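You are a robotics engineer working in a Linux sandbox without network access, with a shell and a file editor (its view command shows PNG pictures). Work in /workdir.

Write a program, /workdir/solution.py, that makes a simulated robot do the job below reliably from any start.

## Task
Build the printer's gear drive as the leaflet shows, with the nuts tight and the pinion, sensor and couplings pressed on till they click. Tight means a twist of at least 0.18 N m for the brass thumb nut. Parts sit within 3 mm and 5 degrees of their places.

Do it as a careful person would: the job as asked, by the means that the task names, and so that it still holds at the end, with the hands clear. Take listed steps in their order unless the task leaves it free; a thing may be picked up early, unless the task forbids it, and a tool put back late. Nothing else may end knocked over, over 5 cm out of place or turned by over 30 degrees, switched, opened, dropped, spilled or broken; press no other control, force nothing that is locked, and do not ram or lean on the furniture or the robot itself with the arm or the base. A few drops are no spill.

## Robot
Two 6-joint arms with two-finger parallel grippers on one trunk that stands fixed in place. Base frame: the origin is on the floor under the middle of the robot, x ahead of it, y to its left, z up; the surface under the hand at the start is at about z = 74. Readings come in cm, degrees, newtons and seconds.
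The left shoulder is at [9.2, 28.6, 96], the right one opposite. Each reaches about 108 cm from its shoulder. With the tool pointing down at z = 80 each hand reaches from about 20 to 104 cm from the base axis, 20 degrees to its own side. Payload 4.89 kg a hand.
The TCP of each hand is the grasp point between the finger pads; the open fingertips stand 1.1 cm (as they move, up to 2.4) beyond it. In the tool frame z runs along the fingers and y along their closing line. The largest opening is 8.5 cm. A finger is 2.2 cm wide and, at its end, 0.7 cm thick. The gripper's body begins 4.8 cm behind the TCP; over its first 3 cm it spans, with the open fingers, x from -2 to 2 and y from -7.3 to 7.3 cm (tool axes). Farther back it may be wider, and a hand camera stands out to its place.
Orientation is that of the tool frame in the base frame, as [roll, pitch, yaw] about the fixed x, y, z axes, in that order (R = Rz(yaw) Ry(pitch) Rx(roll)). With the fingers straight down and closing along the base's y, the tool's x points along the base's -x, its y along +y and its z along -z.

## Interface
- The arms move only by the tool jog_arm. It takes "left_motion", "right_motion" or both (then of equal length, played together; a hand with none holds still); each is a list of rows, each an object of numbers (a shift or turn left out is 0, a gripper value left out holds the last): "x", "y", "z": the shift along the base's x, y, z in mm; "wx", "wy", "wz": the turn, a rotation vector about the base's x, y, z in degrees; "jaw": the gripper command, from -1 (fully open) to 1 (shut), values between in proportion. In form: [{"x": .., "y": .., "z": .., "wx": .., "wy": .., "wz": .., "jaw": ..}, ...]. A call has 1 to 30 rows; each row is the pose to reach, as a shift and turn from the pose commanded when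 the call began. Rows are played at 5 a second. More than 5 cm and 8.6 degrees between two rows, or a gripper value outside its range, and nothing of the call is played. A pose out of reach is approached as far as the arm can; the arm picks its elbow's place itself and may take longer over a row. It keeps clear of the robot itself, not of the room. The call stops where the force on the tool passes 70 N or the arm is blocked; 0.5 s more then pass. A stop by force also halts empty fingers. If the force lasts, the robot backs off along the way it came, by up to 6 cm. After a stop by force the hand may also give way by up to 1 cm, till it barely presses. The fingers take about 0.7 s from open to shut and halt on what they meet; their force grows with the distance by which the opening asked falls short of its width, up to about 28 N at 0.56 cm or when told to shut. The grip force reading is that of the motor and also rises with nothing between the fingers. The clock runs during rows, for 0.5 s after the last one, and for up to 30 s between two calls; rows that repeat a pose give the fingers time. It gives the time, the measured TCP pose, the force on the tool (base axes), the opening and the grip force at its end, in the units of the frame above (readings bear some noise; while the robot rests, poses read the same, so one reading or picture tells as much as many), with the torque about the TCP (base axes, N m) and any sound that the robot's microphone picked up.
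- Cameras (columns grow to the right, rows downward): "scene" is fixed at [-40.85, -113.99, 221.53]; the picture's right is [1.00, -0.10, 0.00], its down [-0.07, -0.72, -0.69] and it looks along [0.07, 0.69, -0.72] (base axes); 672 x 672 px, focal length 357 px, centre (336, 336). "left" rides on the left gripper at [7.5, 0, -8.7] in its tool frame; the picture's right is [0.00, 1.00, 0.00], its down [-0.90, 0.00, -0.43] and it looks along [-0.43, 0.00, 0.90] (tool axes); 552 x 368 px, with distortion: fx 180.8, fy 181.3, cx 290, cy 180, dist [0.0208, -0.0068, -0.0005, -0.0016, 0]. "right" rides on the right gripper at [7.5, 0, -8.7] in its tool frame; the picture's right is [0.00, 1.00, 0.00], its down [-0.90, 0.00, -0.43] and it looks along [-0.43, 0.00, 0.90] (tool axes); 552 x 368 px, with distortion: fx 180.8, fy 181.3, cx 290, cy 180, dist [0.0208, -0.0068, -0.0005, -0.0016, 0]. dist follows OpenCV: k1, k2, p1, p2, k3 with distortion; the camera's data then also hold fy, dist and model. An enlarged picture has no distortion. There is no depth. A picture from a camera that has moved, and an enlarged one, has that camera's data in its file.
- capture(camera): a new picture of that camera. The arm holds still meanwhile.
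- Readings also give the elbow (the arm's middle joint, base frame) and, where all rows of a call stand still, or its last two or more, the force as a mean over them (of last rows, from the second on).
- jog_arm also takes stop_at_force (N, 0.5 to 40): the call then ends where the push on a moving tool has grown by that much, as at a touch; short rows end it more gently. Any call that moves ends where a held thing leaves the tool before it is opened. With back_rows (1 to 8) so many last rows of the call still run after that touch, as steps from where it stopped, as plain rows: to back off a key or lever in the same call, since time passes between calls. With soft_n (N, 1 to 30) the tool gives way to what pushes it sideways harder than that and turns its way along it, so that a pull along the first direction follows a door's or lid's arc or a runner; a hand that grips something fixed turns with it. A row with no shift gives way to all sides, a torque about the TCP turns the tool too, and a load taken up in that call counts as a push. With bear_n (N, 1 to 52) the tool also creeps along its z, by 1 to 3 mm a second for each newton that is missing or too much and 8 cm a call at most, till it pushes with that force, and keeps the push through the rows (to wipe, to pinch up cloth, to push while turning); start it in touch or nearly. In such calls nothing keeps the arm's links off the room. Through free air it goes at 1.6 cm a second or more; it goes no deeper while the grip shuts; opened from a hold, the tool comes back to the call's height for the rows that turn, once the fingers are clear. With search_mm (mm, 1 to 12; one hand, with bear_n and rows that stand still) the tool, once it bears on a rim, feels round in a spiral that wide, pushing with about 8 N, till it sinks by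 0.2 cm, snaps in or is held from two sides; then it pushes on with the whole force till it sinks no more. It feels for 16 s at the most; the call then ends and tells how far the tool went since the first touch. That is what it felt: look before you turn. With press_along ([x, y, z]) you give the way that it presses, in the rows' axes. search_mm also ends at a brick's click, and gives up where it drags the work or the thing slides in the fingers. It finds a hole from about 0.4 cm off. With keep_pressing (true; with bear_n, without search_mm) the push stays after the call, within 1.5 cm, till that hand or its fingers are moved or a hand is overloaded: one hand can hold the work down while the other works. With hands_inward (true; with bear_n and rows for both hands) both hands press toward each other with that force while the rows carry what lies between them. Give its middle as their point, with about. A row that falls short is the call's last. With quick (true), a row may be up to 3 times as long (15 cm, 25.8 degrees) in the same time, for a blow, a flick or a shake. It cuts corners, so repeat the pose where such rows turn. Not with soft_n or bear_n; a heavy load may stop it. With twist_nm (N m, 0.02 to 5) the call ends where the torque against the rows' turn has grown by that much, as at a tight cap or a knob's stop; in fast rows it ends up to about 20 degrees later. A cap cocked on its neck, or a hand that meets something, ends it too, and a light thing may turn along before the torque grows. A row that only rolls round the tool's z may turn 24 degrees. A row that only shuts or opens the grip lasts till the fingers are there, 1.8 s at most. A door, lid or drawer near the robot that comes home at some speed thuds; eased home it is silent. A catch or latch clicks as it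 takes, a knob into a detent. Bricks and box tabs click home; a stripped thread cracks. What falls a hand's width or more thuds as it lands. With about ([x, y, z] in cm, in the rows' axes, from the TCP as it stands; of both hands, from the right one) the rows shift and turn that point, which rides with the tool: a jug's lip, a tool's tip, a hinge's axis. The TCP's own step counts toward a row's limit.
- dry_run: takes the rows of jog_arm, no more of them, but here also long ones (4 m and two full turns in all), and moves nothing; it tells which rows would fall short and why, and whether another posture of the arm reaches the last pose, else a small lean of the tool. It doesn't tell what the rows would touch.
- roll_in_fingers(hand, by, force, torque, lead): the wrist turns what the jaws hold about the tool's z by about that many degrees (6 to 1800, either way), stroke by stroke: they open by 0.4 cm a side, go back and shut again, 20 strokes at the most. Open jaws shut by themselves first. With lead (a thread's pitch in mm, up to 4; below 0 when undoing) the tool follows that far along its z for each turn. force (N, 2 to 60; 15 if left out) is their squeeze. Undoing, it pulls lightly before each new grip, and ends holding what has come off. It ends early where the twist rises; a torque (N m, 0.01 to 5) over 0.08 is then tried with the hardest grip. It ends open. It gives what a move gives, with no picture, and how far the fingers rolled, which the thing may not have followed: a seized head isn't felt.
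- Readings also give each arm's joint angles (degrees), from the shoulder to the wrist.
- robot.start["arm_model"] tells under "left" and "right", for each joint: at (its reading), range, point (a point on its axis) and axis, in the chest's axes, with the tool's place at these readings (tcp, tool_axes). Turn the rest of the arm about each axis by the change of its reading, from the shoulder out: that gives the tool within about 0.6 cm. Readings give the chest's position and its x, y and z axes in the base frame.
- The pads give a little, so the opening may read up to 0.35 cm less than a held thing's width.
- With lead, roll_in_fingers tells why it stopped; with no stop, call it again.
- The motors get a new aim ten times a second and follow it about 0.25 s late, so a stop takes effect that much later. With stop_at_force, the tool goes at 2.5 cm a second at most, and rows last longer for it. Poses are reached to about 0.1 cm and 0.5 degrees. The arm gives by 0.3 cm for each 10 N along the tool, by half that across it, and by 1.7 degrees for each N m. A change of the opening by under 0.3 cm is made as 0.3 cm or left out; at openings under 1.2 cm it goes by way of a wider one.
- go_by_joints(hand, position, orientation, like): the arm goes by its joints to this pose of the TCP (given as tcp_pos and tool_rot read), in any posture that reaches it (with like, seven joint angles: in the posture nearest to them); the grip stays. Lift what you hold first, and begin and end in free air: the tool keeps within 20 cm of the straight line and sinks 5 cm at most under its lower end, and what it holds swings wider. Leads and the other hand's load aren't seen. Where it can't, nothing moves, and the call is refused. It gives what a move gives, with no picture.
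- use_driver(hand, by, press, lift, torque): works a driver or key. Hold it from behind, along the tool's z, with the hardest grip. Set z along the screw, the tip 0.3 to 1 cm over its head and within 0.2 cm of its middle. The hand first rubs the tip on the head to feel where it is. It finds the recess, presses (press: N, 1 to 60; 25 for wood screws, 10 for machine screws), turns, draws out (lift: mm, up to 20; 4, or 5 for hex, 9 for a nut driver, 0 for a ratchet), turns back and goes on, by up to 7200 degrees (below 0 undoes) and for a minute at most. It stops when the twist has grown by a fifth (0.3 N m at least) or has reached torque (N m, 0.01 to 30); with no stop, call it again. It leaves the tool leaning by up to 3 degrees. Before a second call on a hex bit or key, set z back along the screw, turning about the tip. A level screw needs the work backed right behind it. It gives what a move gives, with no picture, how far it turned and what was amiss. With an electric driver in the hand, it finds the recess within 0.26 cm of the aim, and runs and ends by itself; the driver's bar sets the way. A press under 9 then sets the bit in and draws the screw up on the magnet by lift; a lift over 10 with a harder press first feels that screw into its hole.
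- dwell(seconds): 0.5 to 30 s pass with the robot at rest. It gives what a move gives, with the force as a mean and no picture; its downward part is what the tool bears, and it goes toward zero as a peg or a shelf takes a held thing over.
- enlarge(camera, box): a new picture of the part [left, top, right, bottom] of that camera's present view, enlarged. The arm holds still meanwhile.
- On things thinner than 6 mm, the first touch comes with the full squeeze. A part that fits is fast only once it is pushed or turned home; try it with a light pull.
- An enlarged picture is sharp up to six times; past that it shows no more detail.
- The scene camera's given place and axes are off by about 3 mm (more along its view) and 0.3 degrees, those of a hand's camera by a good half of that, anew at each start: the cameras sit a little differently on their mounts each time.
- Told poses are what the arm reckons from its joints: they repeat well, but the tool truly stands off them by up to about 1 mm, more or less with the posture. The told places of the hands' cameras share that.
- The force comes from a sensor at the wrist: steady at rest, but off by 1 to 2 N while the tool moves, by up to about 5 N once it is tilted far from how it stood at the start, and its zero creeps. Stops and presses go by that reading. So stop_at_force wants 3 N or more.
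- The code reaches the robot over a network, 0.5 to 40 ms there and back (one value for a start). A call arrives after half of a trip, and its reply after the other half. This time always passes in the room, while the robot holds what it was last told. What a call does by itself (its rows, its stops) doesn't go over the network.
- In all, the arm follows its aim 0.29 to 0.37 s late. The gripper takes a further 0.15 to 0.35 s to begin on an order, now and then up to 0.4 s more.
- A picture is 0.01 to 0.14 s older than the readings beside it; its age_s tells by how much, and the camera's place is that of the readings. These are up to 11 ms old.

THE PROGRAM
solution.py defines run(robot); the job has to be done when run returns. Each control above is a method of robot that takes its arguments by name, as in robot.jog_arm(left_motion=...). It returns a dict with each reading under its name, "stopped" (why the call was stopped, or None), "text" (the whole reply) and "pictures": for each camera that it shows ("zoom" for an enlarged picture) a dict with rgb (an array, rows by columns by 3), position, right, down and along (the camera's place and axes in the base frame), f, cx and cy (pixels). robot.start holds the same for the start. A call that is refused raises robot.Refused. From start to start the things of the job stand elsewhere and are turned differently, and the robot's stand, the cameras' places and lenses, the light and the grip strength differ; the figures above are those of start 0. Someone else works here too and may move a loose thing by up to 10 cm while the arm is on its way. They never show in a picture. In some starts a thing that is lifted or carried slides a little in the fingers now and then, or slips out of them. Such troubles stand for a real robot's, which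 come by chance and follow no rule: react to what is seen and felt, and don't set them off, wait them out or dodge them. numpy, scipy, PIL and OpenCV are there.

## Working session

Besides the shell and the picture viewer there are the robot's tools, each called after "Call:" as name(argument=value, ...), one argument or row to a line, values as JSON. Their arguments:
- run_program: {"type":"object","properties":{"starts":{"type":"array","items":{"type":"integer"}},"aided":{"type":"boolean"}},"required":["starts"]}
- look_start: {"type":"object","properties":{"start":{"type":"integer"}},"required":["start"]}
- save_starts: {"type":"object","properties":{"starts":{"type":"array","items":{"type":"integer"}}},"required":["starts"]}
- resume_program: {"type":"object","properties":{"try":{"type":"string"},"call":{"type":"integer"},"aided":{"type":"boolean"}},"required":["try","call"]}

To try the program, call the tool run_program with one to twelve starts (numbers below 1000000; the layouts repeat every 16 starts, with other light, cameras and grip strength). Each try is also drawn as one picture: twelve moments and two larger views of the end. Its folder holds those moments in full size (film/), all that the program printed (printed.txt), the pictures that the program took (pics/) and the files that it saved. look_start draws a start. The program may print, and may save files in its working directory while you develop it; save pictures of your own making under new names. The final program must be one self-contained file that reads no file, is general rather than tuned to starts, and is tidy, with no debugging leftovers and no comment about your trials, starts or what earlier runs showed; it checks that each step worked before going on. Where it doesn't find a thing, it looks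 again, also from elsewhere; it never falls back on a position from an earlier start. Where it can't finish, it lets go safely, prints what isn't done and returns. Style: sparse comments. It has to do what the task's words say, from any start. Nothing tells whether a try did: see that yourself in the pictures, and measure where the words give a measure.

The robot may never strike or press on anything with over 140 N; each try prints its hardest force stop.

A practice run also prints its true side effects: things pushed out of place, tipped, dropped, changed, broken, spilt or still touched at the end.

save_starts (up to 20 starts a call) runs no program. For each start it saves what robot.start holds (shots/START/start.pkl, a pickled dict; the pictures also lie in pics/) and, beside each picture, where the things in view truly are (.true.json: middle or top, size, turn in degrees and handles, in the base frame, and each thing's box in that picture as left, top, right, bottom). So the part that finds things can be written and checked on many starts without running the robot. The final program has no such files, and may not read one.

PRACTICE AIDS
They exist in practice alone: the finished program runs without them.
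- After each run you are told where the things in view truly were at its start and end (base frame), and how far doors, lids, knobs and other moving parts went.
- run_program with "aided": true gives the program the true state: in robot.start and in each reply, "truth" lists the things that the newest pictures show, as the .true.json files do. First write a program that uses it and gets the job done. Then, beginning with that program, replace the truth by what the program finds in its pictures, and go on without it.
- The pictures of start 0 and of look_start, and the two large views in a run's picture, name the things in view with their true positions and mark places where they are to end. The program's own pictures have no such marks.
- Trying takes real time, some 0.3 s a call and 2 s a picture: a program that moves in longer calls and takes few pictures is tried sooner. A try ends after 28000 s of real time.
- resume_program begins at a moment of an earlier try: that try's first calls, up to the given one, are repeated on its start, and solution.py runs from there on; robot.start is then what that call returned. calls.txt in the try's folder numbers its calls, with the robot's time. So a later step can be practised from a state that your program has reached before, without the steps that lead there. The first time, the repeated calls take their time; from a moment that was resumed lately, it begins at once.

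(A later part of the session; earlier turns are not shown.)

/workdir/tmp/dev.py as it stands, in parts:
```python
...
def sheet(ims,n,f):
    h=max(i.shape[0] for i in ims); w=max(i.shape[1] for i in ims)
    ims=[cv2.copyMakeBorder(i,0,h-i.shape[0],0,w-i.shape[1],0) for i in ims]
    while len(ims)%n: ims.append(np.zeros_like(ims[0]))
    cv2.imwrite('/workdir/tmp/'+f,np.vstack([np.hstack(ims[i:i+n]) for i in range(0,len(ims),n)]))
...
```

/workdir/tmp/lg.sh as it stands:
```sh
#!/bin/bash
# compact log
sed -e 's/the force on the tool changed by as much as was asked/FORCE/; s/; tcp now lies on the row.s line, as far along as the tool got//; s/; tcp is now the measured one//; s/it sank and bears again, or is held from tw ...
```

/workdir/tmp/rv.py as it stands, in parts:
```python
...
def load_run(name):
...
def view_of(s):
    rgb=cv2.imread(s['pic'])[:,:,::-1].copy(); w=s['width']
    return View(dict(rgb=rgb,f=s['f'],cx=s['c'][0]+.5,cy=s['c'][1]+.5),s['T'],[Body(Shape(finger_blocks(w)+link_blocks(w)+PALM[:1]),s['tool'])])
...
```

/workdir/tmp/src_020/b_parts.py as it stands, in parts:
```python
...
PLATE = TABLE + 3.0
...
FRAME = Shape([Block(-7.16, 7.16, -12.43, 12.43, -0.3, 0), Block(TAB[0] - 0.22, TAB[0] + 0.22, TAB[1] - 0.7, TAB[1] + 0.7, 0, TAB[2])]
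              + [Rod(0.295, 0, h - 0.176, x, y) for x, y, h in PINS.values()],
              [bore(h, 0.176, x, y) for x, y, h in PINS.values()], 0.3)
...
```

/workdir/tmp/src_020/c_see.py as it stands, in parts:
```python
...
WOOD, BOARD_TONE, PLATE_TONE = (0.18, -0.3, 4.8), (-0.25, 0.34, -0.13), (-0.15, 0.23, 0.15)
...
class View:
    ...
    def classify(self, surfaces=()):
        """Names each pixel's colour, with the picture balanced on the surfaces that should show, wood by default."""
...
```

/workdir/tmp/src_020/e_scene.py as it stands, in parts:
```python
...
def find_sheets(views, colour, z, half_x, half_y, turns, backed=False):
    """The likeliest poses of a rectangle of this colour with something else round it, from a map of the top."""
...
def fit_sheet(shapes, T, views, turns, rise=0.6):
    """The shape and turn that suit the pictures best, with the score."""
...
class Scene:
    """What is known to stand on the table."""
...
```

```bash
cd /workdir && tmp/lg.sh 020_start75 | sed -n '/== fuser/,/== relay/p' | grep -v "frame \[" | cut -c1-170 | head -60;  tmp/lg.sh 020_start75 | sed -n '/== sleeve front/,$p' | grep -v "frame \[\|review" | cut -c1-150 | head -70
```

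```text
[318 672s] == fuser fuser
[318 672s] plan ('left', 'seat', 'cost 0.87 w 1.2 tilt 0 lean 0 tip [0.0, 0.0, 1.9]')
[320 675s] examine 1 fuser [87.82, 29.53, 75.95] tilt 0 sc 0.91
[320 675s] plan ('left', 'seat', 'cost 0.97 w 1.2 tilt 0 lean 0 tip [0.0, 0.0, 1.9]')
[322 677s] examine 2 fuser [87.84, 29.51, 75.95] tilt 0 sc 0.79
[322 677s] plan ('left', 'seat', 'cost 0.90 w 1.2 tilt 0 lean 0 tip [0.0, 0.0, 1.9]')
[324 682s] left {'stop_at_force': 6} [87.85, 29.54, 78.85] F [0.3, -0.4, 0.6] Tz 0.0 w 2.24 
[326 686s] left {'stop_at_force': 10} [87.86, 29.53, 82.91] F [0.4, 0.8, 0.0] Tz -0.01 w 1.22 
[330 692s] INJECTED [3.51, 10.9, 13.99]
[330 692s] !! fit_part it slipped out of the fingers
[332 693s] review ['sleeve [81.23, -6.27, 75.39] tilt 2 sc 0.78', 'fuser [86.28, 22.41, 75.6] tilt 67 sc 0.58']
[332 693s] found fuser [86.28, 22.41, 75.6] tilt 67 sc 0.58 missing 0
[332 693s] plan ('left', 'seat', 'cost 5.35 w 1.2 tilt 55 lean 13 tip [-0.19, 0.0, 2.17]')
[334 699s] examine 1 fuser [86.39, 21.63, 75.63] tilt 8 sc 0.53
[334 699s] plan ('left', 'seat', 'cost 4.41 w 2.9 tilt 2 lean 7 tip [1.03, 0.0, 1.03]')
[336 713s] examine 2 fuser [86.28, 22.2, 75.52] tilt 67 sc 0.51
[336 713s] plan ('left', 'seat', 'cost 5.47 w 1.2 tilt 61 lean 7 tip [-0.55, 0.0, 2.0]')
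[338 731s] examine 2 fuser [86.34, 21.96, 75.64] tilt 58 sc 0.69
[338 731s] plan ('left', 'lay', 'cost 15.68 w 2.9 tilt 5 lean 60 tip [-0.02, 0.0, 0.71]')
[341 759s] examine 2 fuser [86.37, 21.62, 75.35] tilt 0 sc 0.41
[341 759s] plan ('left', 'seat', 'cost 2.19 w 1.2 tilt 0 lean 0 tip [-0.9, 0.0, 2.0]')
[343 775s] left {'stop_at_force': 6} [86.36, 22.52, 78.65] F [-1.5, 0.9, 1.1] Tz 0.01 w 2.24 FORCE
[346 780s] !! pick the grip missed
[348 783s] review ['sleeve [81.23, -6.27, 75.39] tilt 2 sc 0.78', 'fuser [86.37, 21.62, 75.35] tilt 0 sc 0.41']
[377 842s] found fuser [86.36, 21.9, 75.65] tilt 80 sc 0.58 missing 0
[377 842s] plan ('left', 'stand', 'cost 8.42 w 2.9 tilt 20 lean 60 tip [-0.43, 0.0, 1.48]')
[380 848s] examine 1 fuser [86.41, 21.8, 75.67] tilt 57 sc 0.70
[380 848s] plan ('left', 'lay', 'cost 12.14 w 2.9 tilt 7 lean 52 tip [-0.18, 0.0, 0.52]')
[382 871s] examine 2 fuser [86.37, 21.82, 75.51] tilt 59 sc 0.67
[382 871s] plan ('left', 'lay', 'cost 12.14 w 2.9 tilt 6 lean 60 tip [-0.17, 0.0, 0.45]')
[384 892s] left {'stop_at_force': 6} [86.17, 22.74, 77.46] F [-0.1, 0.0, 0.8] Tz 0.03 w 3.87 
[386 896s] left {'stop_at_force': 10} [86.28, 22.88, 77.48] F [1.3, 2.6, 0.2] Tz 0.02 w 2.88 FORCE
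[388 899s] released [4.57, 14.45, -2.2] tilt 58
[388 899s] !! pick it is caught on something
[390 902s] review ['sleeve [81.23, -6.27, 75.39] tilt 2 sc 0.78', 'fuser [86.44, 21.95, 75.51] tilt 58 sc 0.60']
[390 902s] found fuser [86.44, 21.95, 75.51] tilt 58 sc 0.60 missing 0
[390 902s] plan ('left', 'stand', 'cost 9.37 w 2.9 tilt 5 lean 60 tip [0.0, 0.0, 1.04]')
[392 919s] examine 1 fuser [86.49, 22.19, 75.46] tilt 49 sc 0.63
[392 919s] plan ('left', 'stand', 'cost 7.48 w 2.9 tilt 12 lean 60 tip [-0.28, 0.0, 1.22]')
[394 936s] examine 2 fuser [86.48, 22.17, 75.52] tilt 47 sc 0.65
[394 936s] plan ('left', 'stand', 'cost 7.80 w 2.9 tilt 7 lean 52 tip [-0.19, 0.0, 0.99]')
[396 961s] left {'stop_at_force': 6} [86.43, 22.53, 77.44] F [-0.3, -0.1, 0.3] Tz 0.04 w 3.84 
[398 966s] left {'stop_at_force': 10} [87.41, 25.12, 80.28] F [1.2, -0.2, -0.1] Tz -0.01 w 2.85 
[400 971s] load w 2.85 [-0.01, 0.01, 0.02] [0.2, -1.7, 0.2]
[402 975s] left {'stop_at_force': 3} [63.44, 0.86, 76.52] F [2.6, -1.5, -0.1] Tz -0.27 w 2.85 FORCE
[404 978s] released [-19.74, -8.95, -2.85] tilt 0
[404 978s] found fuser [61.96, 0.01, 75.5] tilt 0 sc 0.60 missing 0
[404 978s] plan ('left', 'seat', 'cost 1.08 w 1.2 tilt 0 lean 0 tip [0.0, 0.0, 1.9]')
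[406 981s] examine 1 fuser [61.92, -0.01, 75.35] tilt 0 sc 0.86
[406 981s] plan ('left', 'seat', 'cost 1.15 w 1.2 tilt 0 lean 0 tip [0.0, 0.0, 1.9]')
[408 983s] examine 2 fuser [61.94, -0.01, 75.35] tilt 0 sc 0.78
[408 983s] plan ('left', 'seat', 'cost 1.35 w 1.2 tilt 0 lean 0 tip [0.0, 0.0, 2.0]')
[410 988s] left {'stop_at_force': 6} [61.93, -0.02, 78.37] F [0.0, -0.2, 0.2] Tz 0.03 w 2.21 
[412 992s] left {'stop_at_force': 10} [61.96, -0.04, 82.32] F [0.2, 0.1, -0.3] Tz -0.01 w 1.22 
[413 994s] left {} [68.12, 4.39, 86.53] F [-0.3, 0.7, 0.4] Tz 0.02 w 0.0 the held thing left the tool
[413 994s] !! travel it slipped out of the fingers
[415 996s] review ['sleeve [81.23, -6.27, 75.39] tilt 2 sc 0.78']
[417 998s] found fuser [64.47, 1.82, 75.33] tilt 3 sc 0.83 missing 0
[417 998s] plan ('left', 'seat', 'cost 1.14 w 1.2 tilt 3 lean 0 tip [0.0, 0.0, 1.9]')
[419 1000s] examine 1 fuser [64.56, 1.92, 75.35] tilt 0 sc 0.86
[526 1233s] == sleeve front stud
[528 1235s] plan ('right', 'stand', 'cost 6.61 w 1.4 tilt 19 lean 60 tip [-0.31, 0.0, 1.9]')
[530 1243s] examine 1 GONE sleeve [85.1, -9.9, 76.94] tilt 78 sc 0.70
[530 1243s] !! pick it isn't where it was seen
[532 1248s] found sleeve [80.81, -4.49, 74.69] tilt 90 sc 0.64 missing 0
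[532 1248s] plan None
[534 1260s] examine 1 sleeve [80.83, -4.49, 74.7] tilt 90 sc 0.71
[534 1260s] plan None
[536 1274s] examine 2 sleeve [80.81, -4.51, 74.7] tilt 90 sc 0.69
[536 1274s] plan None
[536 1274s] !! approach the place can't be reached
[538 1289s] found sleeve [80.81, -4.51, 74.7] tilt 90 sc 0.69 missing 0
[538 1289s] plan None
[540 1301s] examine 1 sleeve [80.83, -4.48, 74.7] tilt 90 sc 0.71
[540 1301s] plan None
[542 1314s] examine 2 sleeve [80.78, -4.53, 74.7] tilt 90 sc 0.63
[542 1314s] plan None
[545 1331s] right {'stop_at_force': 3} [80.95, -5.25, 77.71] F [-0.4, -2.9, 0.2] Tz -0.05 w 0.0 FORCE
[547 1335s] right {'stop_at_force': 6} [78.19, -6.48, 77.54] F [0.2, -2.4, -1.2] Tz -0.05 w 0.0 
[548 1336s] !! pick it can't be gripped as it lies
[550 1340s] found sleeve [80.8, -4.48, 74.7] tilt 90 sc 0.66 missing 0
[550 1340s] plan None
[552 1352s] examine 1 sleeve [80.8, -4.45, 74.7] tilt 90 sc 0.72
[552 1352s] plan None
[554 1365s] examine 2 sleeve [80.79, -4.46, 74.7] tilt 90 sc 0.71
[554 1365s] plan None
[557 1383s] right {'stop_at_force': 3} [80.97, -5.27, 77.73] F [-1.4, -2.1, 0.2] Tz -0.05 w 0.0 FORCE
[559 1385s] right {'stop_at_force': 6} [81.52, -5.45, 77.72] F [-1.0, -2.3, 0.2] Tz -0.07 w 0.0 FORCE
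[560 1387s] !! pick it can't be gripped as it lies
[564 1402s] found sleeve [80.16, 14.31, 78.59] tilt 90 sc 0.48 missing -1
[564 1402s] plan ('right', 'stand', 'cost 9.30 w 1.4 tilt 46 lean 45 tip [0.5, 0.0, 1.77]')
[567 1418s] examine 1 GONE sleeve [80.16, 14.31, 78.59] tilt 90 sc 0.48
[567 1418s] !! pick it isn't where it was seen
[570 1428s] found sleeve [81.19, -4.58, 74.77] tilt 99 sc 0.63 missing 0
[570 1428s] plan None
[572 1451s] examine 1 sleeve [81.2, -4.54, 74.69] tilt 90 sc 0.69
[572 1451s] plan None
[574 1464s] examine 2 sleeve [81.18, -4.56, 74.69] tilt 90 sc 0.68
[574 1464s] plan None
[577 1480s] right {'stop_at_force': 3} [81.31, -5.36, 77.72] F [-0.8, -2.9, 1.0] Tz -0.06 w 0.0 FORCE
[579 1483s] right {'stop_at_force': 6} [82.12, -5.68, 77.72] F [-0.5, -3.0, 1.2] Tz -0.06 w 0.0 FORCE
[580 1484s] !! pick it can't be gripped as it lies
[582 1488s] found sleeve [81.53, -4.62, 74.7] tilt 91 sc 0.65 missing 0
[582 1488s] plan None
[584 1502s] examine 1 sleeve [81.56, -4.67, 74.69] tilt 90 sc 0.67
[584 1502s] plan None
[586 1516s] examine 2 sleeve [81.54, -4.67, 74.69] tilt 90 sc 0.69
[586 1516s] plan None
[589 1532s] right {'stop_at_force': 3} [81.44, -5.06, 77.69] F [-0.6, -1.4, 1.5] Tz -0.02 w 0.0 FORCE
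[591 1536s] right {'stop_at_force': 6} [78.73, -6.22, 77.48] F [-0.1, -1.4, 0.0] Tz -0.03 w 0.0 
[592 1537s] !! pick it can't be gripped as it lies
[594 1540s] found sleeve [81.1, -4.76, 74.86] tilt 103 sc 0.66 missing 0
[594 1540s] plan None
[596 1572s] examine 1 sleeve [81.1, -4.79, 74.7] tilt 90 sc 0.66
[596 1572s] plan None
[598 1586s] examine 2 sleeve [81.09, -4.81, 74.7] tilt 90 sc 0.68
[598 1586s] plan None
[601 1602s] right {'stop_at_force': 3} [81.01, -5.17, 77.7] F [-1.1, -1.4, 1.6] Tz -0.01 w 0.0 FORCE
[603 1605s] right {'stop_at_force': 6} [79.61, -5.32, 77.72] F [-2.3, -2.0, 4.7] Tz -0.01 w 0.0 FORCE
[604 1607s] !! pick it can't be gripped as it lies
[608 1617s] found sleeve [80.39, -5.02, 74.66] tilt 90 sc 0.63 missing 0
[608 1617s] plan None
[610 1632s] examine 1 sleeve [80.68, -4.77, 74.7] tilt 90 sc 0.71
[610 1632s] plan None
[612 1645s] examine 2 sleeve [80.64, -4.76, 74.7] tilt 90 sc 0.69
[612 1645s] plan None
[615 1663s] right {'stop_at_force': 3} [80.63, -5.01, 77.7] F [-0.1, -1.6, 1.5] Tz 0.0 w 0.0 FORCE
[617 1666s] right {'stop_at_force': 6} [79.39, -5.17, 77.69] F [-2.8, -2.6, 4.4] Tz -0.01 w 0.0 FORCE
[618 1667s] !! pick it can't be gripped as it lies
[618 1667s] !! mount the sleeve couldn't be fitted
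```

```bash
cd /workdir/tmp; python rv.py 020_start75 534 536 554 612 && cp m0.png m1.png; python rv.py 020_start78 5 7 9 13 15 17 -r; cp m0.png m2.png; python rv.py 020_start79 418 450 454 460 477; tmp=1; ./lg.sh 020_start79 | sed -n '/== coupling fuser/,/== coupling drum/p' | cut -c1-170
```

```text
[432 1431s] == coupling fuser
[432 1431s] plan ('right', 'seat', 'cost 2.05 w 1.8 tilt 7 lean 7 tip [-0.06, 0.0, 0.49]')
[434 1435s] examine 1 coupling [72.24, -31.29, 75.45] tilt 0 sc 0.93
[434 1435s] plan ('right', 'seat', 'cost 2.05 w 1.8 tilt 7 lean 7 tip [-0.06, 0.0, 0.49]')
[436 1437s] examine 2 coupling [72.26, -31.27, 75.55] tilt 1 sc 0.86
[436 1437s] plan ('right', 'seat', 'cost 1.97 w 1.8 tilt 8 lean 7 tip [-0.05, 0.0, 0.39]')
[438 1442s] right {'stop_at_force': 6} [71.91, -31.28, 77.47] F [1.1, -1.1, -0.3] Tz 0.04 w 2.76 
[440 1446s] right {'stop_at_force': 10} [71.89, -31.22, 81.43] F [0.9, -1.2, -1.3] Tz 0.02 w 1.77 
[442 1451s] load w 1.77 [-0.01, -0.01, -0.02] [-0.0, 0.4, 0.0]
[442 1451s] frame [81.44, -1.36] 0.18 sc 0.52
[444 1460s] right SEARCH [83.69, 6.15, 83.51] F [1.5, 0.0, 0.5] Tz 0.02 w 1.77 went [-0.04, -0.02, -0.24] | SANK
[445 1461s] right {'bear_n': 14} [83.68, 6.17, 83.38] F [-2.3, -2.7, 13.9] Tz 0.02 w 1.77 
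[446 1463s] right {'bear_n': 19} [83.68, 6.13, 82.89] F [-2.7, -4.2, 17.5] Tz 0.03 w 1.77 heard: snap
[448 1468s] released [2.69, 7.53, 3.15] tilt 1
[450 1469s] frame [81.4, -1.37] 0.28 sc 0.67
[450 1469s] verified coupling 0.88 absent [('coupling', 0.15)]
[450 1469s] == coupling drum
```

View /workdir/tmp/m1.png

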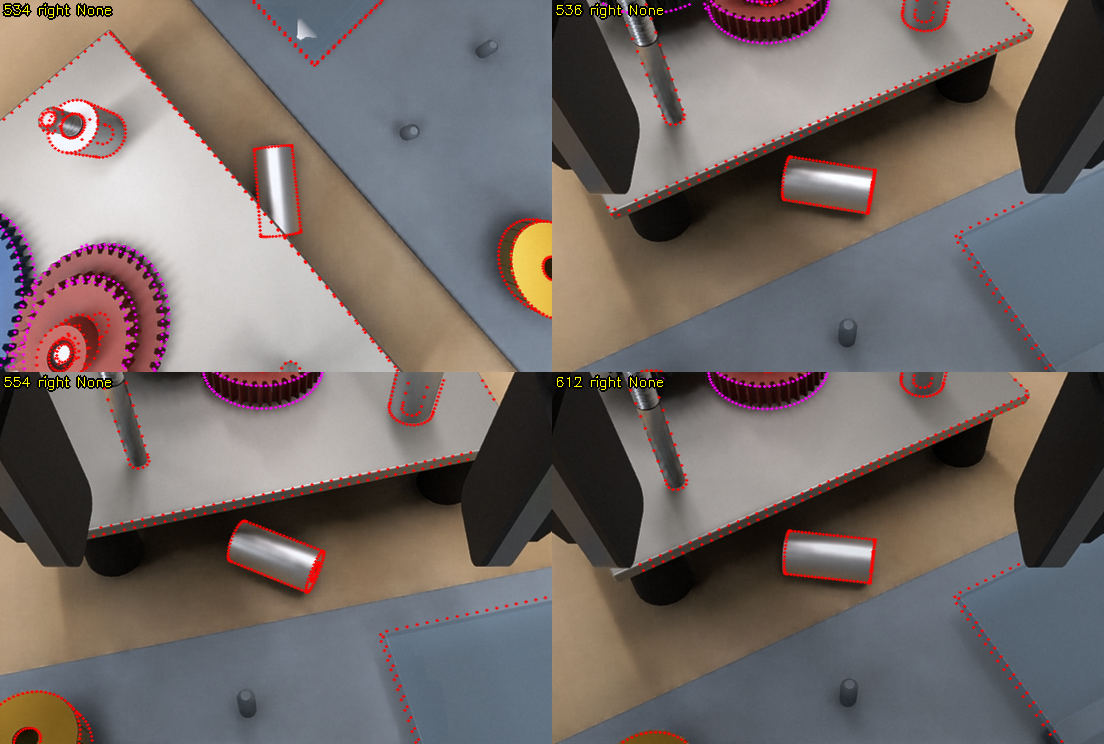

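View /workdir/tmp/m2.png

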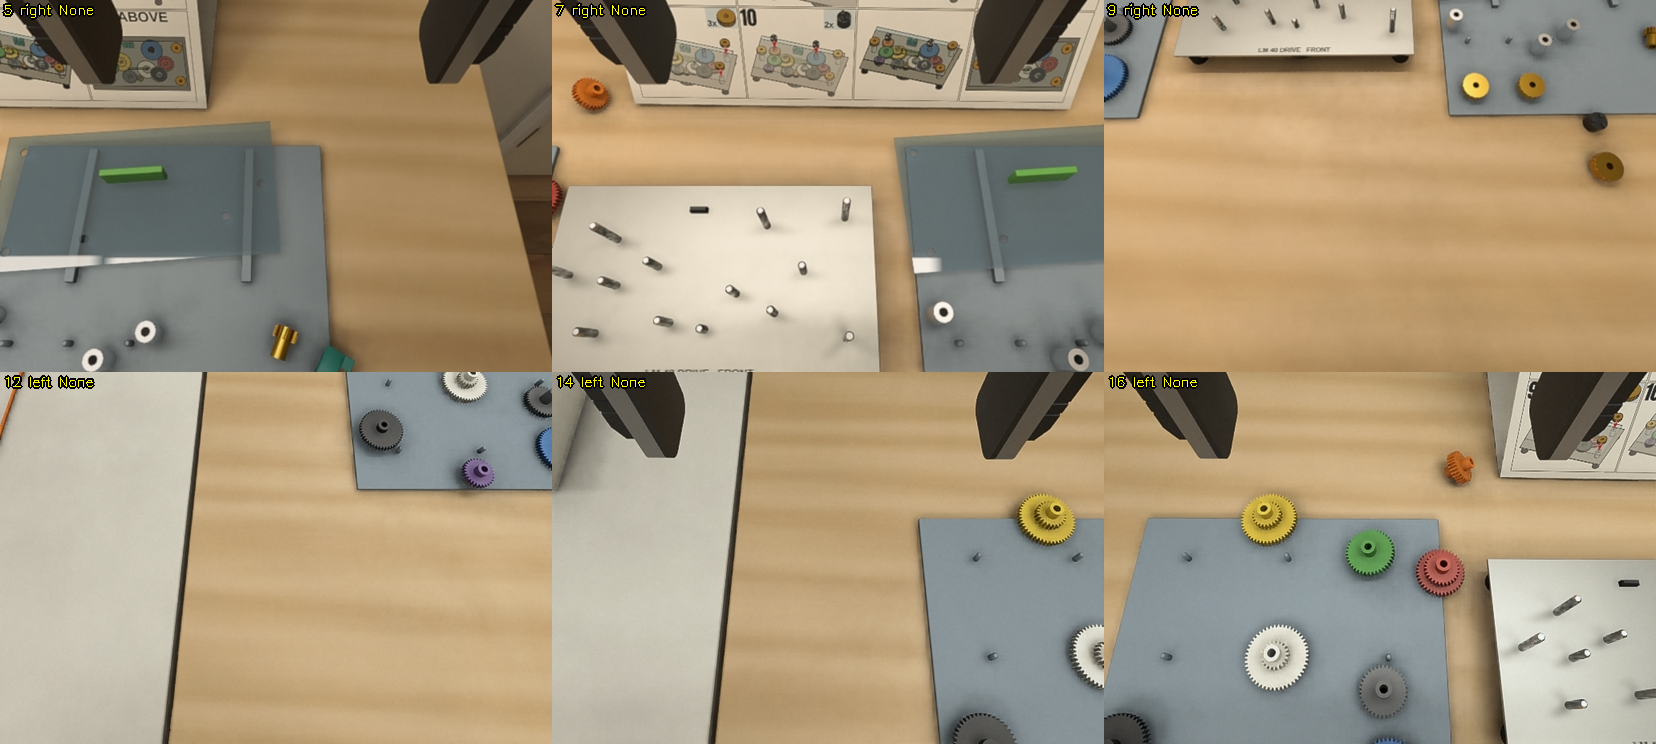

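View /workdir/tmp/m0.png

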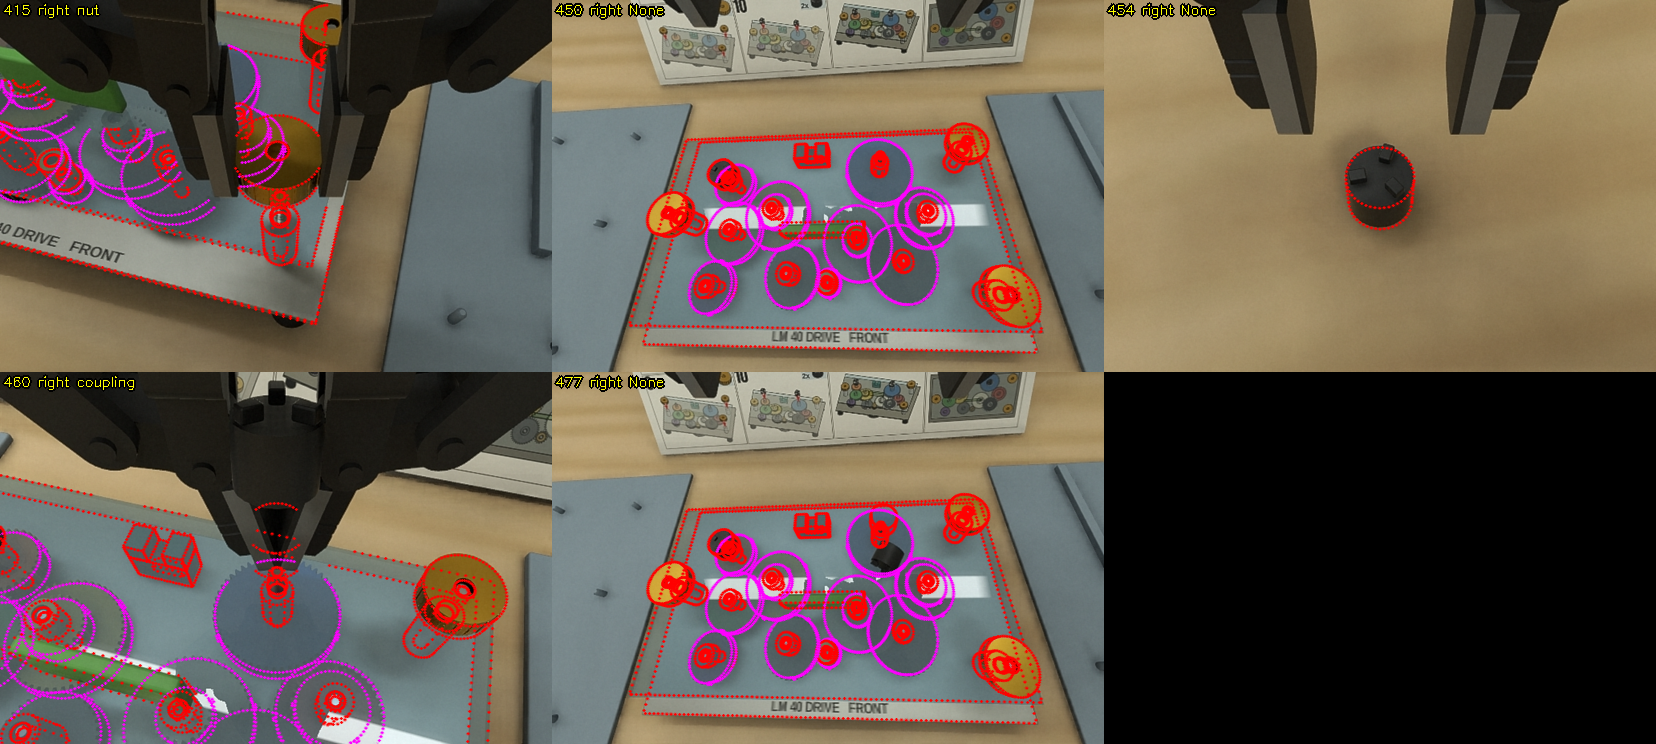

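```bash
cd /workdir; for d in runs/01[5-9]_start* runs/020_*; do tmp/lg.sh $(basename $d) 2>/dev/null | awk -v r=$(basename $d) '/==/{step=$4} /load w/{n++; if ($0 ~ /\[0.0, 0.0, 0.0\] \[0.0, 0.0, 0.0\]/) {print r, step, $0; k=3; next}} k>0{print "      ", $0; k--}' | grep -v "frame \["; done | cut -c1-150 | head -50; cat runs/01[5-9]_start*/log.txt runs/020_*/log.txt | grep -c "load w"; echo; cat runs/01[5-9]_start*/log.txt runs/020_*/log.txt | grep find_frame | awk '{printf "%s ", $5} END {print ""}' | fold -w 200
```

```text
020_start79 coupling [460 1489s] load w 1.77 [0.0, 0.0, 0.0] [0.0, 0.0, 0.0]
       [462 1509s] right SEARCH [85.52, -5.63, 83.34] F [2.6, 1.4, 5.5] Tz 0.0 w 1.44 went [0.29, -0.16, 0.01]
       [463 1510s] right {'bear_n': 14} [85.52, -5.64, 83.33] F [-0.4, 1.2, 13.9] Tz 0.0 w 1.44 
1102

0.7 0.76 0.76 0.76 0.76 0.77 0.76 0.7 0.76 0.7 0.21 0.74 0.2 0.81 0.75 0.79 0.2 0.75 0.75 0.73 0.4 0.64 0.76 0.66 0.72 0.68 0.74 0.64 0.77 0.6 0.77 0.78 0.78 0.78 0.78 0.74 0.78 0.77 0.78 0.77 0.75 0.
75 0.22 0.76 0.23 0.77 0.19 0.81 0.79 0.78 0.29 0.31 0.31 0.3 0.83 0.83 0.79 0.73 0.21 0.75 0.79 0.78 0.77 0.79 0.2 0.75 0.79 0.77 0.78 0.77 0.77 0.79 0.73 0.76 0.79 0.75 0.72 0.73 0.2 0.74 0.22 0.73 
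0.21 0.75 0.2 0.77 0.8 0.78 0.79 0.76 0.21 0.82 0.76 0.78 0.83 0.82 0.78 0.76 0.2 0.0 0.72 0.73 0.78 0.79 0.77 0.76 0.19 0.77 
```

```bash
cd /workdir/tmp; cat > t47.py <<'E'
from rv import *
import time
ims=[]
for r in sys.argv[1:]:
    st=load_run(r); sc=Scene(); vs=[view_of(s) for s in st[:8]]
    for v in vs: sc.classify(v)
    out=[]
    for name,views in (('R',vs[:4]),('L',vs[4:]),('B',vs)):
        t=time.time(); sh=find_sheets(views,'grey',PLATE,7.2,12.5,range(-90,90,4))
        out.append(name+' '+' '.join(f"{w:.2f}@{T[0,3]:.0f},{T[1,3]:.0f}->{fit_sheet([FRAME],T,views,(0,180))[0]:.2f}" for w,T in sh))
    print(r,' | '.join(out))
    if r.endswith('78'):
        pal=np.array([(128,128,128),(0,255,255),(0,200,200),(60,120,180),(60,120,180),(200,120,60),(200,120,60)]+[(0,0,255)]*7,np.uint8)
        ims+=[pal[v.labels][::-1,::-1] for v in (vs[2],vs[3],vs[6])]; print(vs[2].rgb[100,400],vs[2].rgb[50,300],vs[2].rgb[150,500])
if ims: sheet(ims,3,'m0.png')
E
python t47.py 020_start78 020_start62 020_start81 020_start65 020_start74 019_start73 019_start72
```

```text
020_start78 R 0.24@82,-28->0.18 0.18@109,-34->0.31 | L 0.67@62,60->0.20 0.65@84,60->0.19 | B 0.67@62,60->0.20 0.65@84,60->0.19
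[235 225 205] [215 204 183] [197 186 167]
020_start62 R 0.95@82,-6->0.75 0.59@104,-14->0.33 | L 0.67@62,60->0.21 0.65@84,60->0.19 | B 0.95@82,-6->0.53 0.67@62,60->0.21
020_start81 R 0.93@82,-6->0.77 0.56@104,-14->0.35 | L 0.66@62,60->0.19 0.64@84,60->0.15 | B 0.95@82,-6->0.74 0.66@62,60->0.19
020_start65 R 0.94@82,-6->0.77 0.60@103,-14->0.35 | L 0.67@62,60->0.20 0.65@84,60->0.19 | B 0.95@82,-6->0.53 0.67@62,60->0.20
020_start74 R 0.94@87,-6->0.82 0.37@106,-8->0.46 | L 0.67@62,60->0.21 0.65@84,60->0.19 | B 0.95@87,-6->0.74 0.67@62,60->0.21
019_start73 R 0.94@82,-6->0.73 0.54@103,-10->0.37 | L 0.67@62,60->0.22 0.65@84,60->0.22 | B 0.96@82,-6->0.64 0.67@62,60->0.22
019_start72 R 0.95@82,-6->0.74 0.57@104,-15->0.36 | L 0.67@62,60->0.20 0.65@84,60->0.19 | B 0.95@82,-6->0.68 0.67@62,60->0.20
```

View /workdir/tmp/m0.png

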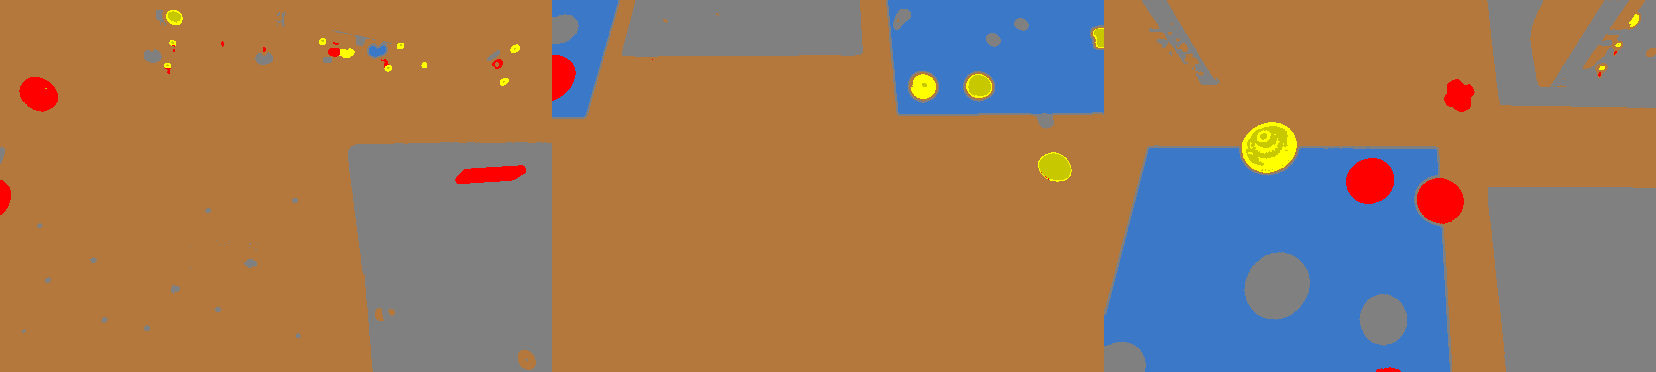

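```bash
cd /workdir/tmp; cat > t48.py <<'E'
from rv import *
def bal(rgb,shift=WOOD,reaches=(0.2,0.14,0.1,0.07,0.05)):
    logs=np.log(cv2.GaussianBlur(rgb.astype(np.float32),(0,0),1.0)+4)
    off=(logs@np.array([[1,0,0.33],[-1,-1,0.34],[0,1,0.33]],np.float32))[::6,::6].reshape(-1,3); shift=np.array(shift)
    for r in reaches:
        near=np.linalg.norm(off[:,:2]-shift[:2],axis=1)<r
        if near.sum()>30: shift=np.median(off[near],axis=0)
    return shift
A=[];seen=set()
for d in sorted(glob.glob('/workdir/runs/0[12]*_start*')):
    k=d.split('start')[-1]
    pics=sorted(glob.glob(d+'/pics/*_zoom.png'),key=lambda p:int(os.path.basename(p).split('_')[0]))[:8]
    if k in seen or len(pics)<8 or d.split('/')[-1][:3] in('017','018'): continue
    seen.add(k)
    for P in (pics[:4],pics[4:]):
        ims=[cv2.imread(p)[:,:,::-1] for p in P]; S=np.array([bal(i) for i in ims]); m=np.median(S,0); A.append(m)
        dev=np.linalg.norm((S-m)[:,:2],axis=1); S2=np.array([bal(i,m,(0.1,0.07,0.05)) for i in ims]); dev2=np.linalg.norm((S2-m)[:,:2],axis=1)
        if dev.max()>0.06 or dev2.max()>0.06: print(k,m.round(2),dev.round(2),dev2.round(2))
A=np.array(A); print(len(A),A.mean(0),A.std(0),A.min(0),A.max(0), np.linalg.norm(A[:,:2]-WOOD[:2],axis=1).max())
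E
python t48.py
```

```text
0 [ 0.11 -0.1   5.  ] [0.25 0.01 0.01 0.01] [0.03 0.01 0.01 0.01]
16 [ 0.17 -0.27  4.27] [0.03 0.02 0.14 0.02] [0.02 0.02 0.12 0.02]
16 [ 0.18 -0.29  4.97] [0.26 0.   0.01 0.  ] [0.   0.   0.01 0.  ]
32 [ 0.14 -0.25  4.9 ] [0.01 0.01 0.06 0.11] [0.01 0.01 0.   0.02]
78 [ 0.2  -0.35  4.89] [0.01 0.03 0.17 0.01] [0.01 0.03 0.02 0.01]
116 [ 0.168 -0.286  4.997] [0.033 0.038 0.141] [ 0.031 -0.381  4.267] [ 0.247 -0.1    5.308] 0.2116422522154125
```

```bash
cd /workdir && wc -l src/*.py && grep -n "def " src/g_build.py
```

```text
  212 src/a_geo.py
  104 src/b_parts.py
  187 src/c_see.py
  136 src/d_hand.py
  385 src/e_scene.py
  243 src/f_plan.py
  433 src/g_build.py
 1700 total
16:def tips_at(points, width, leans=(0,)):
23:    def __init__(self, robot):
32:    def obstacles(self, but=None):
35:    def park(self, hand):
43:    def use(self, hand):
48:    def travel(self, goal, width=None):
56:    def approach(self, poses, width, part=None, hands=None):
69:    def check_load(self):
76:    def inspect(self, point, span, distance, hand=None, width=OPEN, **wishes):
87:    def survey(self, hand, height):
96:    def locate_frame(self, view):
108:    def oversee(self):
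115:    def review(self, kind):
125:    def calibrate(self, hand, views, first):
151:    def prepare(self):
173:    def find(self, kind, attempt):
197:    def seat(self, kind, place):
200:    def pick(self, kind, place, attempt, done):
202:        def plan_for(part, staying=False):
210:        def examined(part, views):
241:    def drag(self, part):
254:    def take(self, part, plan):
273:    def put_pose(self, goal, staying=False):
276:    def see_load(self):
288:    def release(self):
296:    def set_down(self, goal):
309:    def put_aside(self):
324:    def lower_on(self, kind, place):
326:        def seat_pose(staying):
349:    def push_home(self, part, place):
360:    def tighten(self, nut, place):
361:        def over_stud(z):
377:    def verify(self, part, place, felt):
390:    def fit_part(self, kind, place, attempt):
407:    def mount(self, kind, place):
422:def run(robot):
```

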